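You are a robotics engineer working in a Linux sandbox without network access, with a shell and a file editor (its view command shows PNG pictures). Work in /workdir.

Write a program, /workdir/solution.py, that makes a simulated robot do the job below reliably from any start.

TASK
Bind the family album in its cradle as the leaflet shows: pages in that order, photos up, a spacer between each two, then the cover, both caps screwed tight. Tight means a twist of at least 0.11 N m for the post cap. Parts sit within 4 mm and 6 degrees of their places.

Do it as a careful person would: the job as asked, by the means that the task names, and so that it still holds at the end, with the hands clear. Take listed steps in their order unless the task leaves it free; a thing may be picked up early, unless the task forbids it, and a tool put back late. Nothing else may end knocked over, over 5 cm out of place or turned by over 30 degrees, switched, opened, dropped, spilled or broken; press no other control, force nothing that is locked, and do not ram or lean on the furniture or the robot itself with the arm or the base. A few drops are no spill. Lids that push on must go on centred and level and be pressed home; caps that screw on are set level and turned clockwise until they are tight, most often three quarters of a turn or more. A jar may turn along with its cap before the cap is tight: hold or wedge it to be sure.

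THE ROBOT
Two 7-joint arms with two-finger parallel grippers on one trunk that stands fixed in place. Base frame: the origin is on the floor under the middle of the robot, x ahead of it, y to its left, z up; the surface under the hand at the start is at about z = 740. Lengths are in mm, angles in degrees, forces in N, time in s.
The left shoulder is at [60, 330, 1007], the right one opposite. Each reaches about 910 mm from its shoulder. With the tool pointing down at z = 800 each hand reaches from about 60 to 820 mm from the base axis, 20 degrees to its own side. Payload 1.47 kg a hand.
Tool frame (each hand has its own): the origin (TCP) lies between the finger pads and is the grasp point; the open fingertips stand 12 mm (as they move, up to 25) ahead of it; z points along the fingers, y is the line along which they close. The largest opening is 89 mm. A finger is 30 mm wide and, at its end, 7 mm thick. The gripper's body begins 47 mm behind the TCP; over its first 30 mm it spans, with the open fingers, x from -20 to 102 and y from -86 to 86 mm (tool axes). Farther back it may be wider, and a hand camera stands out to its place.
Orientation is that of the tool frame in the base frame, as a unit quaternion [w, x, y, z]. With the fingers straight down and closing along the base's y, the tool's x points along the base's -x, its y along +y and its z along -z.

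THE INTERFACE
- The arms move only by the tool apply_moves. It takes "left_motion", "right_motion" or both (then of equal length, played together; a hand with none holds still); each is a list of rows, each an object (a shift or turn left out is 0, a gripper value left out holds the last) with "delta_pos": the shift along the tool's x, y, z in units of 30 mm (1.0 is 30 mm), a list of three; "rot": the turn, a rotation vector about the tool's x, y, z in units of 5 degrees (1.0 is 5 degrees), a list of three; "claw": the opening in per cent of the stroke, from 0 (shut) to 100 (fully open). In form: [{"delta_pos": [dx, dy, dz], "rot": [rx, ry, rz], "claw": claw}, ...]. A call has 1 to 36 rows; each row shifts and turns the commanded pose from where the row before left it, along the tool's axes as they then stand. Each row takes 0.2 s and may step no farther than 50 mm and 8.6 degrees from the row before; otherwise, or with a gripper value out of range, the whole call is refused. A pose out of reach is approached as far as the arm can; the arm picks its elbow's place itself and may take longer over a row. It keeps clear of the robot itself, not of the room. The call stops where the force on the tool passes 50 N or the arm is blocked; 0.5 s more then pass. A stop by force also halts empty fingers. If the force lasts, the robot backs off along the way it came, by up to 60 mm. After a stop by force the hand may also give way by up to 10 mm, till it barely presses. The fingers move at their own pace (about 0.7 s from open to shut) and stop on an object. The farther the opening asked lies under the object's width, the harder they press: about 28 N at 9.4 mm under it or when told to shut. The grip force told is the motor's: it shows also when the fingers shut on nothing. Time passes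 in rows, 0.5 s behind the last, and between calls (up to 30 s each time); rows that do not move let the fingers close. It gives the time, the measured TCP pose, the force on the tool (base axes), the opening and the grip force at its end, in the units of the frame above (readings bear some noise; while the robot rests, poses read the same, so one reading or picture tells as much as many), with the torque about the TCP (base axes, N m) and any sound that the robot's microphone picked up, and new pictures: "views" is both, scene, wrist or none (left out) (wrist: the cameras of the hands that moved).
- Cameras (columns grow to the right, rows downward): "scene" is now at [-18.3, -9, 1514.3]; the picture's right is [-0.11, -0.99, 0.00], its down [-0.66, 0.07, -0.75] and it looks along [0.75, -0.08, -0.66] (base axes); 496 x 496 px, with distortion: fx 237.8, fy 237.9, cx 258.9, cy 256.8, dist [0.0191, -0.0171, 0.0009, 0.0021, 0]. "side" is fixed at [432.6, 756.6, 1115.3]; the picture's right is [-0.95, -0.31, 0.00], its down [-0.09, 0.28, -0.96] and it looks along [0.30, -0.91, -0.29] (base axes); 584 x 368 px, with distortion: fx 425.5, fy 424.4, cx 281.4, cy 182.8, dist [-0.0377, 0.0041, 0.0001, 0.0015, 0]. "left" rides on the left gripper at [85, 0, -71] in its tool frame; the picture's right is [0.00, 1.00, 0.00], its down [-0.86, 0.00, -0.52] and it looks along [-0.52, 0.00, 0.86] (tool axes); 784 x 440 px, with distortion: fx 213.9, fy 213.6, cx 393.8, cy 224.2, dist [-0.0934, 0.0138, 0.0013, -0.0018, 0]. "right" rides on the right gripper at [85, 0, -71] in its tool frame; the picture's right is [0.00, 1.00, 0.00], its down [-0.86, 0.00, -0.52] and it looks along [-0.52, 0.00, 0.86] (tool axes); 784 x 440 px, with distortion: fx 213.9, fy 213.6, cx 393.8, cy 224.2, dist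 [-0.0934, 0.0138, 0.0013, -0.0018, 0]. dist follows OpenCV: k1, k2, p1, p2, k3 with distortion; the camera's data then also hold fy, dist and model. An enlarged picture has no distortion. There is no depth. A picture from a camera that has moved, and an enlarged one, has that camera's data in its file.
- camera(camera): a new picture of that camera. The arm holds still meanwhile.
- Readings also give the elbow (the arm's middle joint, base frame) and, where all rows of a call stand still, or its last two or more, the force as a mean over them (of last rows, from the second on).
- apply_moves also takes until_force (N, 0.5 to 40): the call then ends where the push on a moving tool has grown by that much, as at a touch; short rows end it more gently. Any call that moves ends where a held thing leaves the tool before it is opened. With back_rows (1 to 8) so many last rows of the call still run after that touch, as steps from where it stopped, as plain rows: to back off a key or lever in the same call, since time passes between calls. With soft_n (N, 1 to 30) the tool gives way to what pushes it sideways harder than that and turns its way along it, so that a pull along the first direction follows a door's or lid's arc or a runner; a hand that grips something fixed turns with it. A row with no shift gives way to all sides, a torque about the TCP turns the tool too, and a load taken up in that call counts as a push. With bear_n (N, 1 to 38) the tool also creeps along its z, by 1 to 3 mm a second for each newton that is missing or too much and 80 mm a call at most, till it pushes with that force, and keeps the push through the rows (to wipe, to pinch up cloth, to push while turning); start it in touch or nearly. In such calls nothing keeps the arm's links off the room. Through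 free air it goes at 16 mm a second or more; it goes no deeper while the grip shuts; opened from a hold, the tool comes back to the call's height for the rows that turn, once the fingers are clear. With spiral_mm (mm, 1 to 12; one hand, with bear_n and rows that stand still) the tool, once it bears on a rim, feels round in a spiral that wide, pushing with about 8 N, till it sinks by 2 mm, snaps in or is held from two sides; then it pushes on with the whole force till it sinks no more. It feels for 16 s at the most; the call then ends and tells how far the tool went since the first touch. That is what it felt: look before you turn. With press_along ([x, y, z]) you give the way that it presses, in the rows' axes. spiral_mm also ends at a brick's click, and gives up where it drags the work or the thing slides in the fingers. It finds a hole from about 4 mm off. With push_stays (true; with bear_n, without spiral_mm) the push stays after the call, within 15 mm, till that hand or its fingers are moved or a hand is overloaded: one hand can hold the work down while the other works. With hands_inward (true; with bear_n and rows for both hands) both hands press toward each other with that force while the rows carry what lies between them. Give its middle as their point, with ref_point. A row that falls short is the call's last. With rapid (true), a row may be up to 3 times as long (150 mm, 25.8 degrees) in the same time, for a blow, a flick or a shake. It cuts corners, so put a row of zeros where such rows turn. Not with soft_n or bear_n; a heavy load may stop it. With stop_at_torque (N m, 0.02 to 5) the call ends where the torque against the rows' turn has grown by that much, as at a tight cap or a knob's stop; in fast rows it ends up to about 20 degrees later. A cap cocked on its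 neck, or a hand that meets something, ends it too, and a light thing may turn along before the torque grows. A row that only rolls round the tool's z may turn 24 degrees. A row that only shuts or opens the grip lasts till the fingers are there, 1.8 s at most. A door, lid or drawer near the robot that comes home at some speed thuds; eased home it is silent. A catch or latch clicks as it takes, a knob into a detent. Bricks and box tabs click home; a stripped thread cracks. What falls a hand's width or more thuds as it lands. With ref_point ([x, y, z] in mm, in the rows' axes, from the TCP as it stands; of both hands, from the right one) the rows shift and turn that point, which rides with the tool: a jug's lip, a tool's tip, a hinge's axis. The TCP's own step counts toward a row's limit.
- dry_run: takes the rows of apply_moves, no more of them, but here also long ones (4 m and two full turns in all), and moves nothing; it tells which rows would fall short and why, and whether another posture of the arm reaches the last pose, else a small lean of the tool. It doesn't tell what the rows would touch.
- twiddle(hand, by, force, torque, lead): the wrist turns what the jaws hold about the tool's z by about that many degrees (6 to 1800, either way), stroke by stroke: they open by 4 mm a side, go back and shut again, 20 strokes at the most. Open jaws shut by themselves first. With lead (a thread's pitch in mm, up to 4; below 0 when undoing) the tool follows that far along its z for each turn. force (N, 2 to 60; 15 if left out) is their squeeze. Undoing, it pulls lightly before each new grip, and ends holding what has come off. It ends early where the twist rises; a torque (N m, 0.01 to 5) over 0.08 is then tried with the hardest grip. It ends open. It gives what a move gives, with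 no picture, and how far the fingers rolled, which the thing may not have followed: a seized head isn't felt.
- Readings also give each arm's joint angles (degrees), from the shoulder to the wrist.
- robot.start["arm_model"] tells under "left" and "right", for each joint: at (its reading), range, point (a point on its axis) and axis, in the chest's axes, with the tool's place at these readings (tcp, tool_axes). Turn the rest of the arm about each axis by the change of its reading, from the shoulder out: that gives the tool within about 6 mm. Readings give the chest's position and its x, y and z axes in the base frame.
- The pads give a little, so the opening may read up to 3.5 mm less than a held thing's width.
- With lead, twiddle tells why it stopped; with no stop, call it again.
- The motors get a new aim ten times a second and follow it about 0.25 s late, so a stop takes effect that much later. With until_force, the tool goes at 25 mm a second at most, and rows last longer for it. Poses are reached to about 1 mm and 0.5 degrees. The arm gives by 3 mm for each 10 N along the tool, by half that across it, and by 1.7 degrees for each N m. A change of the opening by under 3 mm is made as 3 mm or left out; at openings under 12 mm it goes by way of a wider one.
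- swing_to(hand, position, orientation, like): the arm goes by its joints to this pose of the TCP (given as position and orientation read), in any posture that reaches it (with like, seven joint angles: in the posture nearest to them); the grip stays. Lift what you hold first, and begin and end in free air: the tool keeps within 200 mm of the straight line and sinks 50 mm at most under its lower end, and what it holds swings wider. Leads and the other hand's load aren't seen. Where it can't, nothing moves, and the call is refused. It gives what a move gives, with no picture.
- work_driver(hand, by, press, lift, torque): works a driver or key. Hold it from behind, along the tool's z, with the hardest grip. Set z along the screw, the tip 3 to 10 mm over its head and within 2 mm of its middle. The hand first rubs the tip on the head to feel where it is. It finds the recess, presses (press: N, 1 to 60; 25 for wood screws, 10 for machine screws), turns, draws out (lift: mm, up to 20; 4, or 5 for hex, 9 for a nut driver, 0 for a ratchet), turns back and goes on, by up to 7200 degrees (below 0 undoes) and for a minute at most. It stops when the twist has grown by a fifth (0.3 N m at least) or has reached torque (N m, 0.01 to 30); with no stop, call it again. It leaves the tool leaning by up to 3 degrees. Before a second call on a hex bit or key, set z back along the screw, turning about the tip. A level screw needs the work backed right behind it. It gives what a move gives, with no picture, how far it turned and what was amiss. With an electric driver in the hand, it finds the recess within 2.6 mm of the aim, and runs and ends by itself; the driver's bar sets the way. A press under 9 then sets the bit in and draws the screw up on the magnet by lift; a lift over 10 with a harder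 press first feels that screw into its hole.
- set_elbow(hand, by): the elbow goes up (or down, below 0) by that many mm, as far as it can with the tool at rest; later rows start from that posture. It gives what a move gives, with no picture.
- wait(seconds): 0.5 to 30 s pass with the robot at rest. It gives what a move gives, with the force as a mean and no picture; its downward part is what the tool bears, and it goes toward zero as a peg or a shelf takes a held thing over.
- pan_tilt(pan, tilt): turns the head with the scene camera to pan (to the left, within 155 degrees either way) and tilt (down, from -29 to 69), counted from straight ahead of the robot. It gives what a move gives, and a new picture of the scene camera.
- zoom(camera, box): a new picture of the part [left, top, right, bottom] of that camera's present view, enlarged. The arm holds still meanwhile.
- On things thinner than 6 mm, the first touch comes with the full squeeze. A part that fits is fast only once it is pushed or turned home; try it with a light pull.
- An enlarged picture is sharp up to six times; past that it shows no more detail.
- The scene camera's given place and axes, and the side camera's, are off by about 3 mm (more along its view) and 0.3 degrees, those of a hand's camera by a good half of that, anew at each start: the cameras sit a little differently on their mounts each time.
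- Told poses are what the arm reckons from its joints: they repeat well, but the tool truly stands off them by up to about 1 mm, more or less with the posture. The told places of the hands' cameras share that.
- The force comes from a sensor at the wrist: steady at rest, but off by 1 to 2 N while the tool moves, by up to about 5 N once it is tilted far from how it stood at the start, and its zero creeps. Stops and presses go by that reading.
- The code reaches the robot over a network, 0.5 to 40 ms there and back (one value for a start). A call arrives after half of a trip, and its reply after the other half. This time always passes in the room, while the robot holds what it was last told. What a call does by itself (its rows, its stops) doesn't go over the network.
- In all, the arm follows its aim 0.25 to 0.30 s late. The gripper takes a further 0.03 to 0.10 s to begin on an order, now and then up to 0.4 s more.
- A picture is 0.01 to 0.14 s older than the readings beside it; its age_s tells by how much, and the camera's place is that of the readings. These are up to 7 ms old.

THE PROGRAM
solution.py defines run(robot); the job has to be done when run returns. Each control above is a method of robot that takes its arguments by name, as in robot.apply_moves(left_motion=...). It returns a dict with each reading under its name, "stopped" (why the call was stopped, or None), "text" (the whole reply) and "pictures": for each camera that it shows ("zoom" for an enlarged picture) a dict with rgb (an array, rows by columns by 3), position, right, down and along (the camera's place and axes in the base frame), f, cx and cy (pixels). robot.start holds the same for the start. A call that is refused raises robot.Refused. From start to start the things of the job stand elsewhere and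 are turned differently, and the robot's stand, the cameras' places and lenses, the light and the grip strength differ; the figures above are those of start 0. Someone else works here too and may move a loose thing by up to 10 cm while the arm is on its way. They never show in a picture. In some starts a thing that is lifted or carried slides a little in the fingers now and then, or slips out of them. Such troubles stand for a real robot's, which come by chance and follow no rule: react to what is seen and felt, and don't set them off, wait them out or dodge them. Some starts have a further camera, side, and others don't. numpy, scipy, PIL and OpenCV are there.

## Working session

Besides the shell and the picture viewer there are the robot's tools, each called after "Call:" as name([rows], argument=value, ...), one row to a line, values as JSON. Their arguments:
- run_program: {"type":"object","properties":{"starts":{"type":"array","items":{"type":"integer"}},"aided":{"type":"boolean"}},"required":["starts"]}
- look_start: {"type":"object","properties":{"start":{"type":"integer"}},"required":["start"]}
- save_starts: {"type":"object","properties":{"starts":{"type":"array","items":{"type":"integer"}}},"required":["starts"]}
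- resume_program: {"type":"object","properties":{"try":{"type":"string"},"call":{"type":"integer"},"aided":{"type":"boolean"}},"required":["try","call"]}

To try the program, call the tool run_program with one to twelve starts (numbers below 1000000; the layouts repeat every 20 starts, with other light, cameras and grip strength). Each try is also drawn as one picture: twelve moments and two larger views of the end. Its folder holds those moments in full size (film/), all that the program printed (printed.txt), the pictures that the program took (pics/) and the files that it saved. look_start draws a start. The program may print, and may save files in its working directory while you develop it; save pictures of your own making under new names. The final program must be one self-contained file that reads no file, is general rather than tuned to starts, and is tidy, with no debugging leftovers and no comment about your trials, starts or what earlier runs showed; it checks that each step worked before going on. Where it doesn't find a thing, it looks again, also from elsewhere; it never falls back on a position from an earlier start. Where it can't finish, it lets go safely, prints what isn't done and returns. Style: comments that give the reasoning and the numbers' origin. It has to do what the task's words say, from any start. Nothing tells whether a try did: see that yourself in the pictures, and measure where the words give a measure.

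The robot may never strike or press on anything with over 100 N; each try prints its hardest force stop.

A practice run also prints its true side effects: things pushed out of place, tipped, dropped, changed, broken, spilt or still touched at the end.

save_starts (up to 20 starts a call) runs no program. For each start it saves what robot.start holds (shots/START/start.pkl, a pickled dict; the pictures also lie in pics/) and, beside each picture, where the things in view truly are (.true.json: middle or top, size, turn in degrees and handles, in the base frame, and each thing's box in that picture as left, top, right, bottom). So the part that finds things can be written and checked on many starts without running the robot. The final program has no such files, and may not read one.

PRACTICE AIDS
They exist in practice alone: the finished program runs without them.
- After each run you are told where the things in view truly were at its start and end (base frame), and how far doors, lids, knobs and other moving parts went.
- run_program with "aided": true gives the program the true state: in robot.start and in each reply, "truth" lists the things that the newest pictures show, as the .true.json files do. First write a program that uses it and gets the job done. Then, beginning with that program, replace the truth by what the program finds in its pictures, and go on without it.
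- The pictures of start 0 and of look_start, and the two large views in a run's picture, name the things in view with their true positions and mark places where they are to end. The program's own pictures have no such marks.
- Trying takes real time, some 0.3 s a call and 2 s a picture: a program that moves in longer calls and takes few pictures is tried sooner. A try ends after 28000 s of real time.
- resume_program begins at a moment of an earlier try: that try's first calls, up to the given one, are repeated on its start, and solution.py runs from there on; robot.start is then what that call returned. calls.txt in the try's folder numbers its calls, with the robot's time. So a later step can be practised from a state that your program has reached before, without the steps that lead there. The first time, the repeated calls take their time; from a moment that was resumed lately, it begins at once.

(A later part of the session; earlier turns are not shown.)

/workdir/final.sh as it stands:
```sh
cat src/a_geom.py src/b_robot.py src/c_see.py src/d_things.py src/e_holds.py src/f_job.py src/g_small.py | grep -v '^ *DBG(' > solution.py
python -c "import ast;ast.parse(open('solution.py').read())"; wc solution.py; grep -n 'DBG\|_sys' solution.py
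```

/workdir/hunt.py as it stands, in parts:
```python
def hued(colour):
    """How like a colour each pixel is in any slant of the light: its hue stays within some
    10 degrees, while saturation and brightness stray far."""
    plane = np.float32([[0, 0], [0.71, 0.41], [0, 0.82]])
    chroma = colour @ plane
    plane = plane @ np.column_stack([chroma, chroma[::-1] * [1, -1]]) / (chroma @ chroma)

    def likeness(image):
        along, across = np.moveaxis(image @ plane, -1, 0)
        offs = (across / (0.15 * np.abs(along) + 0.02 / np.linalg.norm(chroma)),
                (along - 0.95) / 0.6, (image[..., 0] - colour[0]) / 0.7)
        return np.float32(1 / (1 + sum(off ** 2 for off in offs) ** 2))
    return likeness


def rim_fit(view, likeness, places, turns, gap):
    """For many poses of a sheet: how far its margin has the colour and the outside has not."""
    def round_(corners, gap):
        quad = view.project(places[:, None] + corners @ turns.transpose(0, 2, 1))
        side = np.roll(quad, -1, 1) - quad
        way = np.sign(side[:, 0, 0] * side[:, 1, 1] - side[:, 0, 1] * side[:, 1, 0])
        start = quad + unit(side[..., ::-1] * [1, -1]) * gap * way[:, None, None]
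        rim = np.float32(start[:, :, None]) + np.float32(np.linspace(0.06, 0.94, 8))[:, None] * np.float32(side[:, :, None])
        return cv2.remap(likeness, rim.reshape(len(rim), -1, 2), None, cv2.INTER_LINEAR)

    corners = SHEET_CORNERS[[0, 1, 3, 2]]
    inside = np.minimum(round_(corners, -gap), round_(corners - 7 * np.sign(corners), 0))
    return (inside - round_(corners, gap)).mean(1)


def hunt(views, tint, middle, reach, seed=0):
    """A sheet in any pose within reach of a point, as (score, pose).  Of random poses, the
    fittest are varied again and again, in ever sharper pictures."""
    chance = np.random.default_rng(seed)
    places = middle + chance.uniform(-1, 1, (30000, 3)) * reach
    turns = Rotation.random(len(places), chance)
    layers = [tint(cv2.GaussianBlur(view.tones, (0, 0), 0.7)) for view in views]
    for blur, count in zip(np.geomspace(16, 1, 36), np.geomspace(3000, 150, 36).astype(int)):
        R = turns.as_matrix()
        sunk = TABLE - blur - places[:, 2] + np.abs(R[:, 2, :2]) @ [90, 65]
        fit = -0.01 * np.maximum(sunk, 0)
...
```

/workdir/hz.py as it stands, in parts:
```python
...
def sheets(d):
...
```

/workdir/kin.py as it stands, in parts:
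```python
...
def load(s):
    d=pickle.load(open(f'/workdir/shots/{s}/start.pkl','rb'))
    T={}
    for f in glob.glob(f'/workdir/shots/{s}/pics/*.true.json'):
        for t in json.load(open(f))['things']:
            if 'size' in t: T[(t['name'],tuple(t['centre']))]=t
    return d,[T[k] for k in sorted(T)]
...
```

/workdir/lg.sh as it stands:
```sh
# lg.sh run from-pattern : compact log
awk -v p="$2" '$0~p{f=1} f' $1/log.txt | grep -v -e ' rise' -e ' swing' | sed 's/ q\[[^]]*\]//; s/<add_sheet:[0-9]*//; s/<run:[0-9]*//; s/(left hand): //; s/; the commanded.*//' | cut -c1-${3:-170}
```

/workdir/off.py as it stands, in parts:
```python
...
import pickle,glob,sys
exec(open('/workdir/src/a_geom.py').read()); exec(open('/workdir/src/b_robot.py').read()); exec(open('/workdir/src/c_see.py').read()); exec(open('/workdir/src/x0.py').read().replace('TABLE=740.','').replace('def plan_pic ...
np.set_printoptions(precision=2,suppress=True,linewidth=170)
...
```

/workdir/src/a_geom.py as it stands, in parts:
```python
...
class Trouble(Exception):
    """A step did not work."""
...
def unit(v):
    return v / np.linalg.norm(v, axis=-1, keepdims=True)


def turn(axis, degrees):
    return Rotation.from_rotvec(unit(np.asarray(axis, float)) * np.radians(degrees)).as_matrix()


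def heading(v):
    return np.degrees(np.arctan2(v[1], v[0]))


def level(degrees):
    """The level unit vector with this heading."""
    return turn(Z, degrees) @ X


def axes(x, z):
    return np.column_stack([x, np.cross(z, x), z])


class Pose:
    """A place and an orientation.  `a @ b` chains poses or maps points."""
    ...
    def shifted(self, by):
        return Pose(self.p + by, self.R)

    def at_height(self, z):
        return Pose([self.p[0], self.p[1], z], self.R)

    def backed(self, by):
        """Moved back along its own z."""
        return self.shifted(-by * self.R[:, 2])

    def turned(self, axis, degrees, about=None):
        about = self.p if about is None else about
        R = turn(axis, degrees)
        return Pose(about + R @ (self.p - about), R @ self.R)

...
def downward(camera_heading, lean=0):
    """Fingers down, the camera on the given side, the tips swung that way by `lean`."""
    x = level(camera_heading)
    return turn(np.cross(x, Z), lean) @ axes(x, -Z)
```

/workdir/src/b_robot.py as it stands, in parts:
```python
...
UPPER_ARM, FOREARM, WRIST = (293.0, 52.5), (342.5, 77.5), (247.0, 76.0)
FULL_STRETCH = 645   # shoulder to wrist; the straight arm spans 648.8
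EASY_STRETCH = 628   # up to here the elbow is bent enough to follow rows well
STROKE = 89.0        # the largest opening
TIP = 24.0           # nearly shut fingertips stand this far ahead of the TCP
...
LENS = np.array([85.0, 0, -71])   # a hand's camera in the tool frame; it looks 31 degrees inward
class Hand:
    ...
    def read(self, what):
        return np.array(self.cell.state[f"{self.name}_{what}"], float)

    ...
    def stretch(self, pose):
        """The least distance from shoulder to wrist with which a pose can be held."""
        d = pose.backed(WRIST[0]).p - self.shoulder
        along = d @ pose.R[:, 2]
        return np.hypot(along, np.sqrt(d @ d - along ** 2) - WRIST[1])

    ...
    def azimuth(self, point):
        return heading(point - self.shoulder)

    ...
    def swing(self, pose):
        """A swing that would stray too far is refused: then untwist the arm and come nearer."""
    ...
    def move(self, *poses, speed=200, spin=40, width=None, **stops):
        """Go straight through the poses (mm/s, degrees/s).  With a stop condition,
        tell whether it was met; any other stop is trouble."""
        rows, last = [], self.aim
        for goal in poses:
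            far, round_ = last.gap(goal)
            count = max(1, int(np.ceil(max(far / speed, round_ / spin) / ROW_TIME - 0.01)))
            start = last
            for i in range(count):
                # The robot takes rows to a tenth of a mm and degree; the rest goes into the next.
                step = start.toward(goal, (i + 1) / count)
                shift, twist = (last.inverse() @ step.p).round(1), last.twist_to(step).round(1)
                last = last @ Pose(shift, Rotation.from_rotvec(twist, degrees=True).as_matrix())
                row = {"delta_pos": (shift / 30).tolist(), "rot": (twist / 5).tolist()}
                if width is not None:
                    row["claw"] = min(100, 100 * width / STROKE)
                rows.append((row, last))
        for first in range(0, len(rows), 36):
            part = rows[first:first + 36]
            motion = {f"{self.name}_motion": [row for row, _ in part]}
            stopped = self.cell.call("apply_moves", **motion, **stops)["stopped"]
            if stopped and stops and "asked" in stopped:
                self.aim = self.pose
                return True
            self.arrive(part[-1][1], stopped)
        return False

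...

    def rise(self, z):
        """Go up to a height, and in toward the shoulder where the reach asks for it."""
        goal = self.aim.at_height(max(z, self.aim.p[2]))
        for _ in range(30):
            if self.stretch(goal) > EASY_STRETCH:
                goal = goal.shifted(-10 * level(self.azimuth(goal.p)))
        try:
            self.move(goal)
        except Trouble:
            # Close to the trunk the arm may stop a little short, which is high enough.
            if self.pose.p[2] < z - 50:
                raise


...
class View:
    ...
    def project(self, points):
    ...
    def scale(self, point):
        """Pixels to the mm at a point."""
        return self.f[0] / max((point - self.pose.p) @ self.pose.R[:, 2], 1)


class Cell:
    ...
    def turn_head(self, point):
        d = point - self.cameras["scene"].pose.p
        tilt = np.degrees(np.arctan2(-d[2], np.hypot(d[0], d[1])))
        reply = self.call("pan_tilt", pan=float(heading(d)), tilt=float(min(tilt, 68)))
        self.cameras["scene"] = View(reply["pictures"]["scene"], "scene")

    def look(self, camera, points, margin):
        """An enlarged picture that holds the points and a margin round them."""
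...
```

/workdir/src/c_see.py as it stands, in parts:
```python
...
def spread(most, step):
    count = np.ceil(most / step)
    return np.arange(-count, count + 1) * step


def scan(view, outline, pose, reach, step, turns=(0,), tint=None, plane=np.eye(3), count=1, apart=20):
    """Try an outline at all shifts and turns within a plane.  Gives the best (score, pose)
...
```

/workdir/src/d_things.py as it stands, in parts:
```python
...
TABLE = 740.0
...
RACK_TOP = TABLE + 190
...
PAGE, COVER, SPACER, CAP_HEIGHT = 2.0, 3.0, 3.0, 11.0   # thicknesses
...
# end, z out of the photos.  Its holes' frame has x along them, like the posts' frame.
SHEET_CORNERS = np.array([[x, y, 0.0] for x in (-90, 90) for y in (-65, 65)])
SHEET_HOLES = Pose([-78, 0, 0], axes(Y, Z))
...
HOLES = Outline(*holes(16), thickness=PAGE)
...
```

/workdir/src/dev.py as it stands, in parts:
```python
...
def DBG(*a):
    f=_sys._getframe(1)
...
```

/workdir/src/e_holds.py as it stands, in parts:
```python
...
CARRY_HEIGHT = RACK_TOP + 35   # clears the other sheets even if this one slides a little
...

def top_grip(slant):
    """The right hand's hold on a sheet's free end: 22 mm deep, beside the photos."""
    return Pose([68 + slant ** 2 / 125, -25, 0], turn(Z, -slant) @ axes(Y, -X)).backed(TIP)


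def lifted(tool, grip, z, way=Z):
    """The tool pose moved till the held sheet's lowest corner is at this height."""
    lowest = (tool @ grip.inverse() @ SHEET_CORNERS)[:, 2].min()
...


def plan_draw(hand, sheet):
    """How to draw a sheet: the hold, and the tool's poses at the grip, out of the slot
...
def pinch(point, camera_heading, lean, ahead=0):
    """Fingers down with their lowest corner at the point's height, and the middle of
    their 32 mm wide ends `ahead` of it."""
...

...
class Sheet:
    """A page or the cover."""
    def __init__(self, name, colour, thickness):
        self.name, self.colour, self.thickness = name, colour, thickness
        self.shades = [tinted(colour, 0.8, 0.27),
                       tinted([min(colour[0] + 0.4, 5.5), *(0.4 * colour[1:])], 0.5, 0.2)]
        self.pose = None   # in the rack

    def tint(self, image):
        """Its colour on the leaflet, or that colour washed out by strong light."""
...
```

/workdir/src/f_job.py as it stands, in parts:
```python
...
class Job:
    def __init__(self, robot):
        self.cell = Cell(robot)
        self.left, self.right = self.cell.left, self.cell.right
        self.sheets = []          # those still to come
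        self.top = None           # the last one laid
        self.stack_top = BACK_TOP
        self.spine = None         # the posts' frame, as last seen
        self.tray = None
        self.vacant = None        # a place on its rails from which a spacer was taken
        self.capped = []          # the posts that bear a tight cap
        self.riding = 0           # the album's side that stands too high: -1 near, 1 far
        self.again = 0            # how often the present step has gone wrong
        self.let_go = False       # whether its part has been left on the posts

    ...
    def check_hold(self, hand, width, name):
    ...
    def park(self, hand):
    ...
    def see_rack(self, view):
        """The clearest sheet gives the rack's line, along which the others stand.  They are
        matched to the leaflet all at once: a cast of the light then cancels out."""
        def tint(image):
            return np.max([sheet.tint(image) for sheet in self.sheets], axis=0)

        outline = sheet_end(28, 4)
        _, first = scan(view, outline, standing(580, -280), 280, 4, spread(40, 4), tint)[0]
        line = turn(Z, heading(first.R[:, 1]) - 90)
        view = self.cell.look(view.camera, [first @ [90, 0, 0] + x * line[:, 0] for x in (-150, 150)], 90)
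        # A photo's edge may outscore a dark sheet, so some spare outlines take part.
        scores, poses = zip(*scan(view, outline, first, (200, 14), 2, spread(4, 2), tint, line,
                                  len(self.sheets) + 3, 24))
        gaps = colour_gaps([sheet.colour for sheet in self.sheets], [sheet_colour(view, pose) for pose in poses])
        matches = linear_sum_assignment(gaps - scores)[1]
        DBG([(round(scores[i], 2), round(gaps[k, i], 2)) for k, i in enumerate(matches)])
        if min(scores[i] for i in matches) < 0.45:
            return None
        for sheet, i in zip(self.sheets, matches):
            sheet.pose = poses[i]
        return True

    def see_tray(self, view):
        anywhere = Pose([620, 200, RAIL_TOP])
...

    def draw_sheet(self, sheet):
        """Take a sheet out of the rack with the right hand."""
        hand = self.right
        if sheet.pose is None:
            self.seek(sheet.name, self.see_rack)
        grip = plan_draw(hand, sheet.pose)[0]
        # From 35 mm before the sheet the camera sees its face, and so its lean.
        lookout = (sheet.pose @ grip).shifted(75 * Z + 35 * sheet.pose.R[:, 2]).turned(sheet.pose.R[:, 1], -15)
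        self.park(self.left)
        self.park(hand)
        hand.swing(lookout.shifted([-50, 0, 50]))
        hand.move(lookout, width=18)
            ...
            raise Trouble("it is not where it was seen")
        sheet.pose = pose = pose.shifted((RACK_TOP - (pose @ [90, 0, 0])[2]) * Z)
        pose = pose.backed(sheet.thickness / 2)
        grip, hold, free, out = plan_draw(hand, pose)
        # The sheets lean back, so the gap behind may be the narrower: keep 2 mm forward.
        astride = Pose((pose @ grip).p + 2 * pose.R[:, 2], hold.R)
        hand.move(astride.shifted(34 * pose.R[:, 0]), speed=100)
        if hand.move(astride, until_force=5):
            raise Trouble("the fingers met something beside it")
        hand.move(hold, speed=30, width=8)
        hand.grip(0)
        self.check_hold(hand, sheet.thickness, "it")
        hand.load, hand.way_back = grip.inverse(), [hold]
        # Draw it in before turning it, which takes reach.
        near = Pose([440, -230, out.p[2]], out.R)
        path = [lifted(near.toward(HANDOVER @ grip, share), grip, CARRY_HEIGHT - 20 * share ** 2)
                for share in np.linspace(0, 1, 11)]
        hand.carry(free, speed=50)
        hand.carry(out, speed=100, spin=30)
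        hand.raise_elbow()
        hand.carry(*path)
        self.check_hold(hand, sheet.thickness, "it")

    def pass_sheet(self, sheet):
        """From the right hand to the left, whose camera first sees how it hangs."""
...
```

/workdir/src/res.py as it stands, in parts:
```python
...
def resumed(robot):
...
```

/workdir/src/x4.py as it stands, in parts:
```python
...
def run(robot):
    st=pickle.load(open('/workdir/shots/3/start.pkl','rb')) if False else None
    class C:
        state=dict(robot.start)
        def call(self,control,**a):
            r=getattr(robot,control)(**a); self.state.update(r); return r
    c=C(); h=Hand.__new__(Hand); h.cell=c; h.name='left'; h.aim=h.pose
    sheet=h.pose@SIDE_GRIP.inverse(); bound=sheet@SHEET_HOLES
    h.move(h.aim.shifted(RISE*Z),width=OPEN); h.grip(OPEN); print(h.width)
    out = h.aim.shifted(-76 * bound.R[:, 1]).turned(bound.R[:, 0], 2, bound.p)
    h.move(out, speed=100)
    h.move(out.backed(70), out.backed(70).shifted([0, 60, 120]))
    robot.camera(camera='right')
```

```bash
cd /workdir; cp -r src bak/src_058; python - <<'E'
import re
def sub(f,a,b,n=1):
    s=open(f).read(); assert s.count(a)>=1,(f,a); open(f,'w').write(s.replace(a,b,n))
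# ---- vision
open('src/d_things.py','a').write('''

def hued(colour):
    """How like a colour each pixel is in any slant of the light: the hue stays within
    some 10 degrees, while saturation and brightness stray far."""
    plane = np.array([[0, 0], [0.71, 0.41], [0, 0.82]])   # tones to an even plane of colours
    chroma = colour @ plane
    plane = plane @ np.column_stack([chroma, chroma[::-1] * [1, -1]]) / (chroma @ chroma)

    def likeness(image):
        along, across = np.moveaxis(image @ plane, -1, 0)
        offs = (across / (0.15 * np.abs(along) + 0.02 / np.linalg.norm(chroma)),
                (along - 0.95) / 0.6, (image[..., 0] - colour[0]) / 0.7)
        return np.float32(1 / (1 + sum(off ** 2 for off in offs) ** 2))
    return likeness


def rim_fit(view, likeness, places, turns, gap):
    """For many poses of a sheet: how far its margin has the colour, and what lies `gap`
    pixels outside of it has not."""
    def all_round(corners, gap):
        quad = np.float32(view.project(places[:, None] + corners @ turns.transpose(0, 2, 1)))
        side = np.roll(quad, -1, 1) - quad
        way = np.sign(side[:, 0, 0] * side[:, 1, 1] - side[:, 0, 1] * side[:, 1, 0])
        quad += unit(side[..., ::-1] * [1, -1]) * gap * way[:, None, None]
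        rim = quad[:, :, None] + np.linspace([0.06], [0.94], 8, dtype="f") * side[:, :, None]
        return cv2.remap(likeness, rim.reshape(len(rim), -1, 2), None, cv2.INTER_LINEAR)

    inside = np.minimum(all_round(SHEET_CORNERS, -gap), all_round(SHEET_CORNERS - 7 * np.sign(SHEET_CORNERS), 0))
    return (inside - all_round(SHEET_CORNERS, gap)).mean(1)


def hunt(views, tint, middle, reach):
    """A sheet in any pose within reach of a point, as (score, pose).  Of many random poses
    the fittest are varied again and again, in ever sharper pictures."""
    chance = np.random.default_rng(0)
    places = middle + chance.uniform(-1, 1, (30000, 3)) * reach
    turns = Rotation.random(len(places), chance)
    layers = [tint(cv2.GaussianBlur(view.tones, (0, 0), 0.7)) for view in views]
    for blur, count in zip(np.geomspace(16, 1, 36), np.geomspace(3000, 150, 36).astype(int)):
        R = turns.as_matrix()
        sunk = TABLE - blur - places[:, 2] + np.abs(R[:, 2, :2]) @ [90, 65]
        fit = -0.01 * np.maximum(sunk, 0)
        for view, layer in zip(views, layers):
            gap = max(blur * view.scale(middle), 1.2)
            fit += rim_fit(view, cv2.GaussianBlur(layer, (0, 0), gap / 2), places, R, gap) / len(views)
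        fittest = np.argsort(-fit)[:count]
        best = float(fit[fittest[0]]), Pose(places[fittest[0]], R[fittest[0]])
        parents = np.repeat(fittest, 10)
        change = chance.normal(size=(len(parents), 6)) * chance.uniform(0, 1.5 * blur, (len(parents), 1))
        places = places[parents] + change[:, :3]
        turns = turns[parents] * Rotation.from_rotvec(change[:, 3:] / 70)
    return best


def right_way_round(views, tint, pose):
    """A sheet's rim fits four ways.  Its back is plain, and one end has holes; an end that
    is hidden in the rack is taken to have them."""
    def facing(pose):
        return [view for view in views if unit(view.pose.p - pose.p) @ pose.R[:, 2] > 0.25]

    def plain(pose):
        grid = pose @ [[[x, y, 0] for x in range(-60, 61, 12)] for y in range(-40, 41, 10)]
        patches = [cv2.remap(view.tones, np.float32(view.project(grid)), None, cv2.INTER_LINEAR)
                   for view in facing(pose)]
        return max([np.mean((tint(patch[:, 1:]) > 0.2) & (np.abs(np.diff(patch, axis=1)).max(2) < 0.08))
                    for patch in patches], default=0.65)

    def holed(pose):
        ends = [(view, side @ SHEET_HOLES) for side in (pose, pose.turned(pose.R[:, 0], 180)) for view in facing(side)]
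        return max([scan(view, HOLES, end, 5, 1, plane=end.R)[0][0] for view, end in ends] + [0]) + pose.R[2, 0] / 6

    DBG(plain(pose), plain(pose.turned(pose.R[:, 0], 180)), holed(pose), holed(pose.turned(pose.R[:, 2], 180)))
    pose = min(pose, pose.turned(pose.R[:, 0], 180), key=plain)
    return max(pose, pose.turned(pose.R[:, 2], 180), key=holed)
''')
sub('src/d_things.py','SHEET_CORNERS = np.array([[x, y, 0.0] for x in (-90, 90) for y in (-65, 65)])','SHEET_CORNERS = np.array([[-90.0, -65, 0], [90, -65, 0], [90, 65, 0], [-90, 65, 0]])')
# ---- robot
sub('src/b_robot.py','''            if stopped and stops and "asked" in stopped:
                self.aim = self.pose
                return True
''','''            if "bear_n" in stops or stops and "asked" in (stopped or ""):
                self.aim = self.pose
                return True
''')
# ---- holds
sub('src/e_holds.py','''def top_grip(slant):
    """The right hand's hold on a sheet's free end: 22 mm deep, beside the photos."""
    return Pose([68 + slant ** 2 / 125, -25, 0], turn(Z, -slant) @ axes(Y, -X)).backed(TIP)
''','''def right_grip(x, y, slant):
    """The right hand's hold on a sheet: from the free end, or slanted toward the bare side."""
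    return Pose([x, y, 0], turn(Z, -slant) @ axes(Y, -X)).backed(TIP)


def top_grip(slant):
    """The hold for carrying: 22 mm deep, beside the photos."""
    return right_grip(68 + slant ** 2 / 125, -25, slant)
''')
sub('src/e_holds.py','''        self.pose = None   # in the rack
''','''        self.pose = None      # in the rack
        self.lost_at = None   # about where it is, once it has slipped out of a hand
''')
# ---- job
sub('src/f_job.py','''        self.tray = None
''','''        self.tray = None
        self.rack = None          # its middle
        self.table_edge = None    # its x; felt only where a fallen sheet calls for it
''')
sub('src/f_job.py','''            sheet.pose = poses[i]
        return True
''','''            sheet.pose = poses[i]
        self.rack = np.mean([sheet.pose.p for sheet in self.sheets], axis=0)
        return True
''')
sub('src/f_job.py','''    def draw_sheet(self, sheet):
        """Take a sheet out of the rack with the right hand."""
        hand = self.right
''','''    def reach_into_rack(self, sheet):
        """Set the right hand's fingers astride a sheet in its slot; gives the plan to draw it."""
        hand = self.right
''')
sub('src/f_job.py','''            raise Trouble("the fingers met something beside it")
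        hand.move(hold, speed=30, width=8)
''','''            raise Trouble("the fingers met something beside it")
        return grip, hold, free, out

    def draw_sheet(self, sheet):
        """Take a sheet with the right hand and bring it to the handover."""
        hand = self.right
        reach = self.reach_into_rack if sheet.lost_at is None else self.reach_for_stray
        grip, hold, free, out = reach(sheet)
        hand.move(hold, speed=30, width=8)
''')
E
cat > src/f2_stray.py <<'E'

    # ------------------------------------------------------------ a sheet that has fallen

    def nearer_hand(self, point):
        return min(self.right, self.left, key=lambda hand: np.linalg.norm(point - hand.shoulder))

    def views_round(self, spot, margin):
        """Pictures of a spot from the head, and from a hand on as many sides as it reaches."""
        hand = self.nearer_hand(spot)
        self.park(self.right)
        self.park(self.left)
        self.cell.turn_head(spot)
        space = [[*spot[:2], z] for z in (TABLE, RACK_TOP + 20)]
        views = [self.cell.look("scene", space, margin)]
        for bearing in hand.side * (np.arange(-80, 150, 40) + 9 * (self.again % 4)):
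            # So the spot shows above the picture's middle, clear of the fingers.
            R = downward(bearing, 49)
            lookout = Pose([*spot[:2], TABLE + 410] - 200 * level(bearing) - R @ LENS, R)
            if hand.stretch(lookout) < FULL_STRETCH - 10 and lookout.backed(WRIST[0]).p[0] > 100:
                with suppress(Trouble):
                    hand.swing(lookout)
                    hand.grip(STROKE)
                    views.append(self.cell.look(hand.name, space, margin))
        self.park(hand)
        return views

    def see_stray(self, sheet):
        """Its pose.  A far find is looked at again from round about it."""
        tint = hued(sheet.colour)
        for _ in range(2):
            spot = sheet.lost_at
            views = self.views_round(spot, 380)
            score, pose = hunt(views, tint, np.array([*spot[:2], TABLE + 80]), [300, 300, 80])
            DBG(len(views), score, pose, 'tilt', np.degrees(np.arccos(abs(pose.R[2, 2]))))
            if score < 0.16:
                raise Trouble("it has fallen and cannot be seen")
            sheet.lost_at = pose.p
            if np.linalg.norm((pose.p - spot)[:2]) < 90:
                break
        pose = right_way_round(views, tint, pose)
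        DBG(pose, pose.R[:, 0], pose.R[:, 2])
        return pose

    def reach_for_stray(self, sheet):
        """One that still stands on its bound end is taken there.  Any other is slid to the
        table's edge before the cradle, till its free end juts out by 45 mm."""
        for _ in range(8):
            pose = self.see_stray(sheet)
            if pose.R[2, 0] > 0.64:
                return self.stand_up(sheet, pose)
            self.table_edge = self.table_edge or self.feel_edge(pose.p[1])
            bay = np.array([self.table_edge + 45, self.spine.p[1] - 95, TABLE])
            turn_by = -heading(-pose.R[:, 0])
            flat = abs(pose.R[2, 2]) > 0.996 and pose.p[2] < TABLE + 12
            if flat and abs(turn_by) < 10 and (np.abs(pose.p - bay)[:2] < [10, 60]).all():
                return self.scoop(sheet, pose)
            sheet.lost_at = self.slide(pose, *self.next_leg(pose, flat, bay, turn_by))
        raise Trouble("it cannot be brought to the table's edge")

    def stand_up(self, sheet, pose):
        """It may lean on a neighbour.  The gap between them is wider lower down, so the fingers
        take it from the side, set it upright, and glide round it to the free end."""
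        hand = self.right
        lean = np.degrees(np.arcsin(pose.R[2, 2]))
        tipped = [pose.turned(pose.R[:, 1], -share * lean, pose @ [-90, 0, 0]) for share in np.linspace(0, 1, 5)]
        # All of these stay on the margin.  One that leans little has room at its top.
        entries = [right_grip(-15, -53, 70), right_grip(15, -53, 50), right_grip(79, -25, 0)]
        entries = [entry for entry in entries[::1 if abs(lean) > 7 else -1]
                   if max(hand.stretch(step @ entry) for step in tipped) < FULL_STRETCH - 5]
        if not entries:
            raise Trouble("it stands out of reach")
        entry = entries[max(self.again - 1, 0) % len(entries)]
        DBG(lean, len(entries), entry)
        before = (pose @ entry).backed(60)
        hand.swing(hand.within_reach(before.at_height(TABLE + 310)))
        hand.move(before, width=12)
        if hand.move(pose @ entry, until_force=4):
            raise Trouble("the fingers met something beside it")
        hand.grip(0)
        self.check_hold(hand, sheet.thickness, "it")
        hand.move(*[step.shifted(Z) @ entry for step in tipped], speed=40, spin=20)
        hand.grip(10)
        plan = plan_draw(hand, tipped[-1])
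        if entry.p[1] < -50:
            hand.move(tipped[-1] @ right_grip(68, -50, 45), speed=80)
        hand.move(plan[1], speed=80)
        return plan

    def feel_edge(self, stray_y):
        """Where the table ends toward the robot, felt well beside the fallen sheet."""
        hand = self.right
        y = stray_y + (220 if stray_y < -300 else -220)
        above = pinch(np.array([self.spine.p[0] - 280, min(y, 0), TABLE + 40]), 90, 0)
        hand.swing(above.at_height(TABLE + 310))
        for _ in range(4):
            hand.move(above, width=0)
            if not hand.move(above.shifted(-48 * Z), until_force=3):
                break
            hand.move(above)
            above = above.shifted(-40 * X)
        if not hand.move(hand.aim.shifted(120 * X), until_force=3):
            raise Trouble("the table's edge cannot be felt")
        edge = hand.pose.p[0] + 7   # a finger's thickness
        DBG(edge, self.spine.p[0] - edge)
        hand.move(hand.aim.shifted(-15 * X), above)
        return edge

    def next_leg(self, pose, flat, bay, turn_by):
        """Where a lying sheet goes next, as a place and a turn: clear of the rack, forward to
        the edge, along it, and round once it is before the cradle."""
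        x, y, _ = pose.p
        lane, beside = bay[0] - 13, y - self.rack[1]
        if x > self.rack[0] - 60 and abs(beside) < 130:
            return [x, self.rack[1] + np.copysign(170, beside)], 0
        if x > lane + 50 or not flat and x > lane + 15:
            return [lane, y], 0
        if abs(y - bay[1]) < 60:
            return bay[:2], turn_by
        # The rack and the tray leave room only for a sheet that lies along the edge.
        lengthwise = turn_by % 180 - 90
        return ([lane, y], lengthwise) if flat and abs(lengthwise) > 20 else ([lane, bay[1]], 0)

    def slide(self, pose, goal, turn_by):
        """Press on a sheet with both fingertips and move it; tells where it should be now."""
        shift = np.array([*goal, pose.p[2]]) - pose.p
        hand = self.nearer_hand(pose.p + shift / 2)
        # Near its middle, where it cannot tip, but over the table and with room beside the rack.
        point = max(pose @ [[x, y, 0] for x in spread(48, 8) for y in spread(32, 8)], key=lambda point: (
            2 * min(point[0] - self.table_edge - 28, 0) + min(np.linalg.norm((point - self.rack)[:2]) - 160, 0)
            - np.linalg.norm(point - pose.p) / 2))
        # The camera has to stay on the side away from the rack.
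        facing = np.copysign(90, point[1] - self.rack[1]) - turn_by / 2
        tool = pinch(point, facing, 0)
        hand.swing(hand.within_reach(tool.at_height(TABLE + 310)))
        hand.move(tool.shifted(25 * Z), width=36 if turn_by else 0)
        if not hand.move(tool.shifted(-20 * Z), until_force=2.5):
            raise Trouble("it is not where it was seen")
        start = hand.aim
        hand.move(*[start.turned(Z, share * turn_by, pose.p).shifted(share * shift) for share in np.linspace(0, 1, 7)[1:]],
                  speed=max(40, np.linalg.norm(shift) / 5), bear_n=4)
        DBG(hand.pose, hand.read("ft_force"))
        hand.move(hand.aim.shifted(30 * Z), speed=80)
        return pose.p + shift

    def scoop(self, sheet, pose):
        """The hand cannot lie level so near the trunk.  Pitched down, its lower finger lifts the
        end that juts out, till the sheet lies between the fingers."""
        hand, grip, pitch, opening = self.right, top_grip(0), 35, 32
        flat = Pose([*pose.p[:2], TABLE + 2], axes(level(heading(pose.R[:, 0])), np.sign(pose.R[2, 2]) * Z))
        hinge, axis = flat @ [-90, 0, 0], np.cross(flat.R[:, 0], Z)
        raised = flat.turned(axis, pitch, hinge)
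        hold = raised @ grip
        on_lower_finger = raised @ [90, 0, 0] - opening / 2 * np.cross(axis, raised.R[:, 0])
        path = [hold.shifted(flat.turned(axis, angle, hinge) @ [90, 0, 0] - on_lower_finger)
                for angle in np.linspace(0, pitch - 5, 6)]
        before = path[0].shifted(45 * flat.R[:, 0] - 4 * Z)
        hand.swing(before.shifted([100, 0, 260]))
        hand.move(before.shifted(60 * Z), before, width=opening)
        if hand.move(path[0].shifted(-4 * Z), until_force=4):
            raise Trouble("the fingers met something beside it")
        hand.move(*path, speed=40)
        hanging = flat.turned(axis, 90, hinge) @ grip
        return grip, hold, hold.shifted(60 * Z), lifted(hanging.shifted(-30 * X), grip, CARRY_HEIGHT)
E
python - <<'E'
def sub(f,a,b,n=1):
    s=open(f).read(); assert s.count(a)>=1,(f,a); open(f,'w').write(s.replace(a,b,n))
sub('/workdir/src/b_robot.py','''    def rise(self, z):
        """Go up to a height, and in toward the shoulder where the reach asks for it."""
        goal = self.aim.at_height(max(z, self.aim.p[2]))
        for _ in range(30):
            if self.stretch(goal) > EASY_STRETCH:
                goal = goal.shifted(-10 * level(self.azimuth(goal.p)))
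        try:
            self.move(goal)
''','''    def within_reach(self, pose):
        """The pose drawn in toward the shoulder as far as the reach asks for."""
        for _ in range(30):
            if self.stretch(pose) > EASY_STRETCH:
                pose = pose.shifted(-10 * level(self.azimuth(pose.p)))
        return pose

    def rise(self, z):
        try:
            self.move(self.within_reach(self.aim.at_height(max(z, self.aim.p[2]))))
''')
for f in ('mk.sh','final.sh'): sub('/workdir/'+f,'src/f_job.py','src/f_job.py src/f2_stray.py')
E
cat > src/x12.py <<'E'
import glob as _g, re as _re
def restore(robot,f):
    job=resumed(robot); s=_pk.load(open(f,'rb'))
    job.sheets=[Sheet(n,c,COVER if 'cover' in n else PAGE) for n,c,p in s['known']]
    for sh,(n,c,p) in zip(job.sheets,s['known']): sh.pose=p and Pose(*p)
    job.spine=Pose(*s['spine']); job.rack=s['rack'][0]; job.sheets[0].lost_at=s['last']
    cal=[[float(x) for x in _re.search(r'\[([^\]]*)\]',l).group(1).split()] for l in open(f.rsplit('/',1)[0]+'/log.txt') if 'calibrate: [' in l]
    job.left.mount_error=np.array(cal[0][3:]); job.right.mount_error=np.array(cal[-1][3:])
    return job
def fetch(job):
    sheet=job.sheets[0]
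    if not job.sheet_offered: job.draw_sheet(sheet)
    job.pass_sheet(sheet)
def run(robot):
    job=restore(robot,'/workdir/runs/056_start%d/stray%d.pk'%CASE); job.again=1
    try: fetch(job)
    except Trouble as w: print('TROUBLE',w); DBG('TROUBLE',w)
E
echo "CASE=(328,0)" > src/case.py; sh mk.sh src/res.py src/case.py src/x12.py; python - <<'E'
import pickle,glob
for f in sorted(glob.glob('/workdir/runs/056*/stray*.pk')): print(f[23:26],f[-4],pickle.load(open(f,'rb'))['call'],end='; ')
E
```

```text
320 0 58; 320 1 84; 320 2 108; 320 3 132; 320 4 158; 321 0 56; 321 1 80; 321 2 106; 321 3 132; 322 0 58; 322 1 82; 322 2 108; 322 3 132; 323 0 56; 323 1 82; 323 2 108; 323 4 157; 324 0 56; 324 1 82; 324 3 124; 324 4 150; 325 0 56; 325 1 80; 325 4 141; 328 0 58; 328 1 84; 328 2 108; 330 0 56; 330 1 82; 330 3 125; 332 0 58; 332 1 84; 332 3 132; 332 4 156; 339 0 56; 339 1 82; 339 2 108; 339 4 148; 
```

Call:
resume_program(try="056_start328", call=58)

```text
start 328: the program ran to its end; ended at 459 s after 208 calls; force stops 0; side effects: none; picture: runs/059_start328/film.png
truly, at the start (base frame, mm): album page middle [579.0, -292.0, 840.0], turned 25.0 degrees; spacer strip middle [710.0, 329.0, 756.0], turned -99.0 degrees; album page middle [656.0, -257.0, 840.0], turned 25.0 degrees; spacer strip middle [701.0, 275.0, 756.0], turned -99.0 degrees; album page middle [541.0, -310.0, 840.0], turned 25.0 degrees; spacer strip middle [692.0, 220.0, 756.0], turned -99.0 degrees; album page middle [619.0, -274.0, 840.0], turned 25.0 degrees; album cover middle [688.0, -242.0, 840.0], turned -156.0 degrees; post cap middle [618.0, 323.0, 750.0], turned 81.0 degrees; post cap middle [607.0, 254.0, 750.0], turned 81.0 degrees; album back middle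 [660.0, 20.0, 800.0], turned -90.0 degrees; binding cradle middle [660.0, 20.0, 765.0], turned -90.0 degrees; binding tray middle [679.0, 278.0, 747.0], turned -99.0 degrees; page rack middle [612.0, -277.0, 758.0], turned -65.0 degrees
truly, at the end (base frame, mm): album page middle [459.0, -354.0, 742.0], turned -64.0 degrees; spacer strip middle [710.0, 329.0, 756.0], turned -99.0 degrees; album page middle [656.0, -257.0, 840.0], turned 25.0 degrees; spacer strip middle [701.0, 275.0, 756.0], turned -99.0 degrees; album page middle [541.0, -310.0, 840.0], turned 25.0 degrees; spacer strip middle [692.0, 220.0, 756.0], turned -99.0 degrees; album page middle [619.0, -274.0, 840.0], turned 25.0 degrees; album cover middle [688.0, -242.0, 840.0], turned 29.0 degrees; post cap middle [618.0, 323.0, 750.0], turned 81.0 degrees; post cap middle [607.0, 254.0, 750.0], turned 81.0 degrees; page rack middle [612.0, -277.0, 758.0], turned -65.0 degrees; checked napkin middle [809.0, -583.0, 760.0], its own corners [[737.0, -534.0, 741.0], [778.0, -643.0, 741.0], [777.0, -619.0, 778.0], [865.0, -462.0, 743.0]], 22% lying open; album back middle [660.0, 20.0, 800.0], turned -90.0 degrees; binding cradle middle [660.0, 20.0, 765.0], turned -90.0 degrees
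TROUBLE it cannot be brought to the table's edge
```

```bash
cd /workdir; sed 's/ q\[[^]]*\]//; s/(right hand): //; s/; the commanded.*//' runs/059_start328/log.txt | head -48 | cut -c1-200
```

```text
1 t93 r rise:288<park:906 p[728.8, -336.3, 1059.3] F[-1.0, 1.3, 0.0] T[-0.14, -0.14, -0.13] w88.9 g0   
2 t95 r swing_once:209<swing:217 p[330.1, -481.0, 1099.7] F[0.3, -0.3, -0.2] T[0.06, 0.04, 0.02] w88.9 g0 like[-29, -32, 0, 125, 0, 88, -29]  
5 t100 r swing_once:209<swing:217 p[390.6, 18.5, 1038.9] F[-1.8, 2.5, 0.6] T[-0.2, -0.14, 0.11] w88.9 g0 like[67, 26, -4, 78, -34, 111, 132]  
6 t101 r views_round:1268<see_stray:1278 p[390.7, 18.1, 1038.8] F[-1.8, 2.4, 0.6] T[-0.2, -0.15, 0.11] w88.9 g0   
8 t102 r swing_once:209<swing:217 p[283.4, -69.6, 1038.5] F[-2.2, 2.5, 0.5] T[-0.21, -0.14, -0.15] w88.9 g0 like[78, -20, 1, 134, -45, 88, 121]  
9 t103 r views_round:1268<see_stray:1278 p[283.7, -69.4, 1038.5] F[-2.0, 2.5, 0.6] T[-0.22, -0.13, -0.15] w88.9 g0   
11 t108 r swing_once:209<swing:217 p[324.1, -325.8, 1039.1] F[-0.9, 0.6, -0.8] T[0.07, -0.12, -0.18] w88.9 g0 like[-43, -61, 0, 161, 50, 84, -99]  
12 t109 r views_round:1268<see_stray:1278 p[324.1, -325.7, 1039.2] F[-0.8, 0.5, -0.8] T[0.08, -0.12, -0.17] w88.9 g0   
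14 t111 r swing_once:209<swing:217 p[453.8, -375.4, 1038.8] F[-0.2, -0.6, -1.2] T[0.25, 0.01, -0.06] w88.9 g0 like[-15, -2, -16, 116, 40, 95, -127]  
15 t112 r views_round:1268<see_stray:1278 p[452.9, -375.6, 1038.5] F[0.0, -0.7, -1.4] T[0.27, 0.02, -0.03] w88.9 g0   
17 t112 r rise:288<park:906 p[452.9, -375.5, 1059.3] F[0.2, -0.6, -1.2] T[0.25, 0.04, -0.02] w88.9 g0   
18 t115 r swing_once:209<swing:217 p[330.0, -479.8, 1099.8] F[-0.2, 0.0, -0.6] T[0.02, -0.01, 0.01] w88.9 g0 like[-29, -32, 0, 125, 0, 88, -29]  
   #5 see_stray: 5 0.62 p[ 453.7  -367.81  743.8 ] r[ 89.  155.2  -0.9] tilt 1.21
21 t126 r swing_once:209<swing:217 p[388.4, -176.8, 1038.6] F[-2.1, 2.3, 0.5] T[-0.19, -0.18, 0.14] w88.9 g0 like[50, -8, 2, 121, -40, 96, 129]  
22 t127 r views_round:1268<see_stray:1278 p[388.5, -177.2, 1038.7] F[-2.1, 2.2, 0.6] T[-0.18, -0.18, 0.14] w88.9 g0   
24 t129 r swing_once:209<swing:217 p[279.9, -264.2, 1039.0] F[-2.0, 2.6, 0.4] T[-0.22, -0.14, -0.17] w88.9 g0 like[73, -67, -1, 163, -48, 97, 103]  
25 t130 r views_round:1268<see_stray:1278 p[279.9, -264.1, 1039.3] F[-2.0, 2.6, 0.5] T[-0.22, -0.13, -0.17] w88.9 g0   
27 t135 r swing_once:209<swing:217 p[321.0, -520.8, 1039.2] F[-0.8, 0.5, -0.9] T[0.07, -0.12, -0.18] w88.9 g0 like[-68, -21, 1, 134, 43, 93, -125]  
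28 t136 r views_round:1268<see_stray:1278 p[321.5, -520.5, 1039.0] F[-0.7, 0.5, -0.8] T[0.09, -0.11, -0.15] w88.9 g0   
30 t138 r swing_once:209<swing:217 p[450.4, -570.3, 1038.6] F[0.0, -0.4, -1.6] T[0.28, 0.01, -0.06] w88.9 g0 like[-50, 23, 1, 82, 33, 112, -136]  
31 t138 r views_round:1268<see_stray:1278 p[450.6, -570.4, 1038.9] F[0.0, -0.6, -1.3] T[0.25, 0.01, -0.05] w88.9 g0   
33 t139 r rise:288<park:906 p[450.4, -570.1, 1058.9] F[0.2, -0.9, -1.4] T[0.28, 0.04, -0.01] w88.9 g0   
34 t142 r swing_once:209<swing:217 p[330.2, -479.6, 1099.5] F[0.0, 0.0, -0.3] T[0.01, 0.01, 0.01] w88.9 g0 like[-29, -32, 0, 125, 0, 88, -29]  
   #10 see_stray: 5 0.58 p[ 454.22 -369.04  745.62] r[ -0.6  -1.3 120.3] tilt 1.15
   #10 right_way_round: 0.26 0.65 0.72 0.91
   #10 see_stray: p[ 454.22 -369.04  745.62] r[  1.1  -0.5 -59.7] [ 0.51 -0.86 -0.  ] [-0.02 -0.01  1.  ]
35 t151 r swing_once:209<swing:217 p[381.5, -149.1, 1049.8] F[0.2, 0.0, -0.4] T[0.0, 0.04, 0.01] w88.9 g0 like[28, -21, 1, 125, 0, 77, -61]  
36 t154 r feel_edge:1342<reach_for_stray:1297 p[381.0, -149.3, 804.1] F[0.2, -0.1, -0.3] T[0.01, 0.02, 0.01] w0.0 g23   
37 t156 r feel_edge:1343<reach_for_stray:1297 p[381.5, -148.6, 756.3] F[0.2, 0.1, -0.1] T[0.01, 0.0, 0.01] w0.0 g23   
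38 t159 r feel_edge:1347<reach_for_stray:1297 p[417.3, -149.3, 755.3] F[-0.7, -0.3, 0.3] T[0.0, 0.02, -0.01] w0.0 g23  stopped in row 2 the force on the tool changed by as much as was asked
   #10 feel_edge: 424.30 236.92
39 t160 r feel_edge:1351<reach_for_stray:1297 p[380.7, -148.8, 804.7] F[0.1, -0.1, -0.5] T[0.03, 0.03, 0.0] w0.0 g23   
40 t163 r swing_once:209<swing:217 p[454.3, -369.3, 1050.1] F[0.0, 0.0, -0.4] T[0.01, 0.01, 0.01] w0.0 g23 like[-6, -16, 1, 120, 0, 76, 69]  
41 t165 r slide:1381<reach_for_stray:1303 p[454.0, -369.3, 795.0] F[-0.1, 0.0, -0.5] T[-0.01, 0.0, 0.0] w35.9 g0   
42 t167 r slide:1382<reach_for_stray:1303 p[454.7, -368.5, 769.3] F[-0.1, 0.0, 0.8] T[0.0, 0.02, 0.0] w35.9 g0  stopped in row 2 the force on the tool changed by as much as was asked
43 t169 r slide:1385<reach_for_stray:1303 p[457.2, -369.1, 769.0] F[-1.2, -0.2, 4.5] T[0.01, 0.03, 0.04] w35.9 g0   
   #10 slide: p[ 457.2 -369.1  769. ] r[-109.6  142.7   -0.2] [-1.2 -0.2  4.5]
44 t170 r slide:1388<reach_for_stray:1303 p[456.8, -369.3, 796.8] F[0.2, -0.2, -0.3] T[0.04, 0.03, 0.0] w35.9 g0   
45 t172 r rise:288<park:906 p[456.5, -369.7, 1057.1] F[0.2, 0.0, -0.7] T[0.02, 0.03, 0.0] w35.9 g0   
46 t175 r swing_once:209<swing:217 p[330.0, -480.6, 1100.3] F[0.1, -0.2, -0.3] T[0.04, 0.01, 0.01] w35.9 g0 like[-29, -32, 0, 125, 0, 88, -29]  
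49 t180 r swing_once:209<swing:217 p[390.5, -177.0, 1039.5] F[-1.9, 2.1, 0.5] T[-0.18, -0.15, 0.13] w35.9 g0 like[52, -8, -1, 121, -40, 96, 129]  
50 t181 r views_round:1268<see_stray:1278 p[390.1, -177.8, 1039.3] F[-1.8, 2.3, 0.6] T[-0.19, -0.14, 0.11] w88.4 g0   
52 t183 r swing_once:209<swing:217 p[282.8, -265.0, 1039.1] F[-2.1, 2.8, 0.5] T[-0.23, -0.13, -0.18] w88.4 g0 like[71, -67, -1, 163, -48, 95, 102]  
53 t184 r views_round:1268<see_stray:1278 p[282.9, -265.3, 1039.3] F[-1.9, 2.4, 0.3] T[-0.21, -0.14, -0.14] w88.4 g0   
55 t189 r swing_once:209<swing:217 p[323.4, -521.5, 1039.5] F[-0.6, 0.4, -0.8] T[0.08, -0.09, -0.14] w88.4 g0 like[-69, -20, 1, 134, 43, 93, -125]  
56 t190 r views_round:1268<see_stray:1278 p[323.5, -521.2, 1039.5] F[-0.6, 0.5, -0.8] T[0.07, -0.08, -0.15] w88.4 g0   
58 t192 r swing_once:209<swing:217 p[451.6, -571.2, 1039.5] F[0.3, -0.9, -1.3] T[0.29, 0.05, -0.01] w88.4 g0 like[-52, 24, 4, 81, 32, 112, -135]  
59 t194 r views_round:1268<see_stray:1278 p[452.8, -571.9, 1039.5] F[0.4, -0.8, -1.3] T[0.27, 0.06, 0.01] w88.4 g0   
```

```bash
cd /workdir; grep -v -e swing_once -e views_round -e rise runs/059_start328/log.txt | sed 's/ q\[[^]]*\]//; s/(right hand): //; s/; the commanded.*//' | sed -n 14,40p | cut -c1-170; python tile.py v/a.png 3 0.55 runs/059_start328/0{07,08,09,12,13,14}_*.jpg
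```

```text
44 t170 r slide:1388<reach_for_stray:1303 p[456.8, -369.3, 796.8] F[0.2, -0.2, -0.3] T[0.04, 0.03, 0.0] w35.9 g0   
   #15 see_stray: 5 0.56 p[ 454.72 -367.37  745.31] r[-155.7   89.2   -0.9] tilt 0.77
   #15 right_way_round: 0.65 0.26 0.93 0.74
   #15 see_stray: p[ 454.72 -367.37  745.31] r[  0.6  -0.6 -59.6] [ 0.51 -0.86  0.  ] [-0.01 -0.    1.  ]
64 t208 r slide:1381<reach_for_stray:1303 p[454.8, -366.9, 794.4] F[0.1, -0.4, -0.3] T[0.07, 0.02, 0.01] w36.4 g0   
65 t210 r slide:1382<reach_for_stray:1303 p[455.2, -367.3, 769.0] F[-0.1, -0.1, 0.5] T[0.0, 0.04, 0.0] w36.4 g0  stopped in row 2 the force on the tool changed by as much
66 t212 r slide:1385<reach_for_stray:1303 p[456.9, -367.7, 769.1] F[0.1, -1.6, 3.8] T[0.0, 0.07, 0.04] w36.4 g0   
   #15 slide: p[ 456.9 -367.7  769.1] r[ 109.4 -142.9    0.2] [ 0.1 -1.6  3.8]
67 t213 r slide:1388<reach_for_stray:1303 p[455.9, -367.4, 796.7] F[0.2, 0.1, -0.6] T[-0.01, 0.04, 0.02] w36.4 g0   
   #20 see_stray: 5 0.58 p[ 455.31 -365.71  745.44] r[-155.2   89.9   -0.6] tilt 0.76
   #20 right_way_round: 0.65 0.24 0.93 0.72
   #20 see_stray: p[ 455.31 -365.71  745.44] r[  0.7  -0.4 -60.2] [ 0.5  -0.87  0.  ] [-0.01 -0.01  1.  ]
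87 t249 r slide:1381<reach_for_stray:1303 p[455.3, -365.6, 795.0] F[0.2, -0.2, 0.1] T[0.02, 0.02, 0.0] w35.6 g0   
88 t251 r slide:1382<reach_for_stray:1303 p[454.6, -365.3, 769.4] F[0.0, 0.2, 0.2] T[0.02, 0.03, 0.01] w35.6 g0  stopped in row 2 the force on the tool changed by as much
89 t252 r slide:1385<reach_for_stray:1303 p[457.3, -365.8, 769.0] F[-0.9, -1.6, 4.0] T[-0.03, 0.07, 0.06] w35.9 g1   
   #20 slide: p[ 457.3 -365.8  769. ] r[-109.6  142.7   -0.2] [-0.9 -1.6  4. ]
90 t253 r slide:1388<reach_for_stray:1303 p[456.5, -365.9, 796.6] F[0.3, -0.1, -0.3] T[0.02, 0.04, 0.01] w35.6 g0   
   #25 see_stray: 5 0.57 p[ 455.81 -363.12  745.56] r[-154.6   91.3   -0.5] tilt 0.50
   #25 right_way_round: 0.65 0.27 0.92 0.70
   #25 see_stray: p[ 455.81 -363.12  745.56] r[  0.4  -0.3 -61.1] [ 0.48 -0.88  0.  ] [-0.01 -0.    1.  ]
110 t290 r slide:1381<reach_for_stray:1303 p[456.1, -362.9, 794.2] F[0.0, -0.2, -0.5] T[0.05, 0.01, 0.02] w35.6 g0   
111 t291 r slide:1382<reach_for_stray:1303 p[456.3, -362.6, 768.9] F[0.2, -0.1, 0.3] T[0.02, 0.05, 0.02] w35.6 g0  stopped in row 2 the force on the tool changed by as mu
112 t293 r slide:1385<reach_for_stray:1303 p[457.9, -364.6, 769.1] F[0.7, -1.3, 4.8] T[-0.05, 0.04, 0.05] w35.9 g0   
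   #25 slide: p[ 457.9 -364.6  769.1] r[-110.4  141.9   -0.2] [ 0.7 -1.3  4.8]
113 t294 r slide:1388<reach_for_stray:1303 p[456.2, -363.7, 796.3] F[0.1, -0.1, -0.6] T[0.03, 0.02, 0.0] w35.6 g0   
   #30 see_stray: 5 0.58 p[ 457.93 -361.25  745.08] r[-154.    91.9   -0.3] tilt 0.68
   #30 right_way_round: 0.65 0.23 0.91 0.65
```

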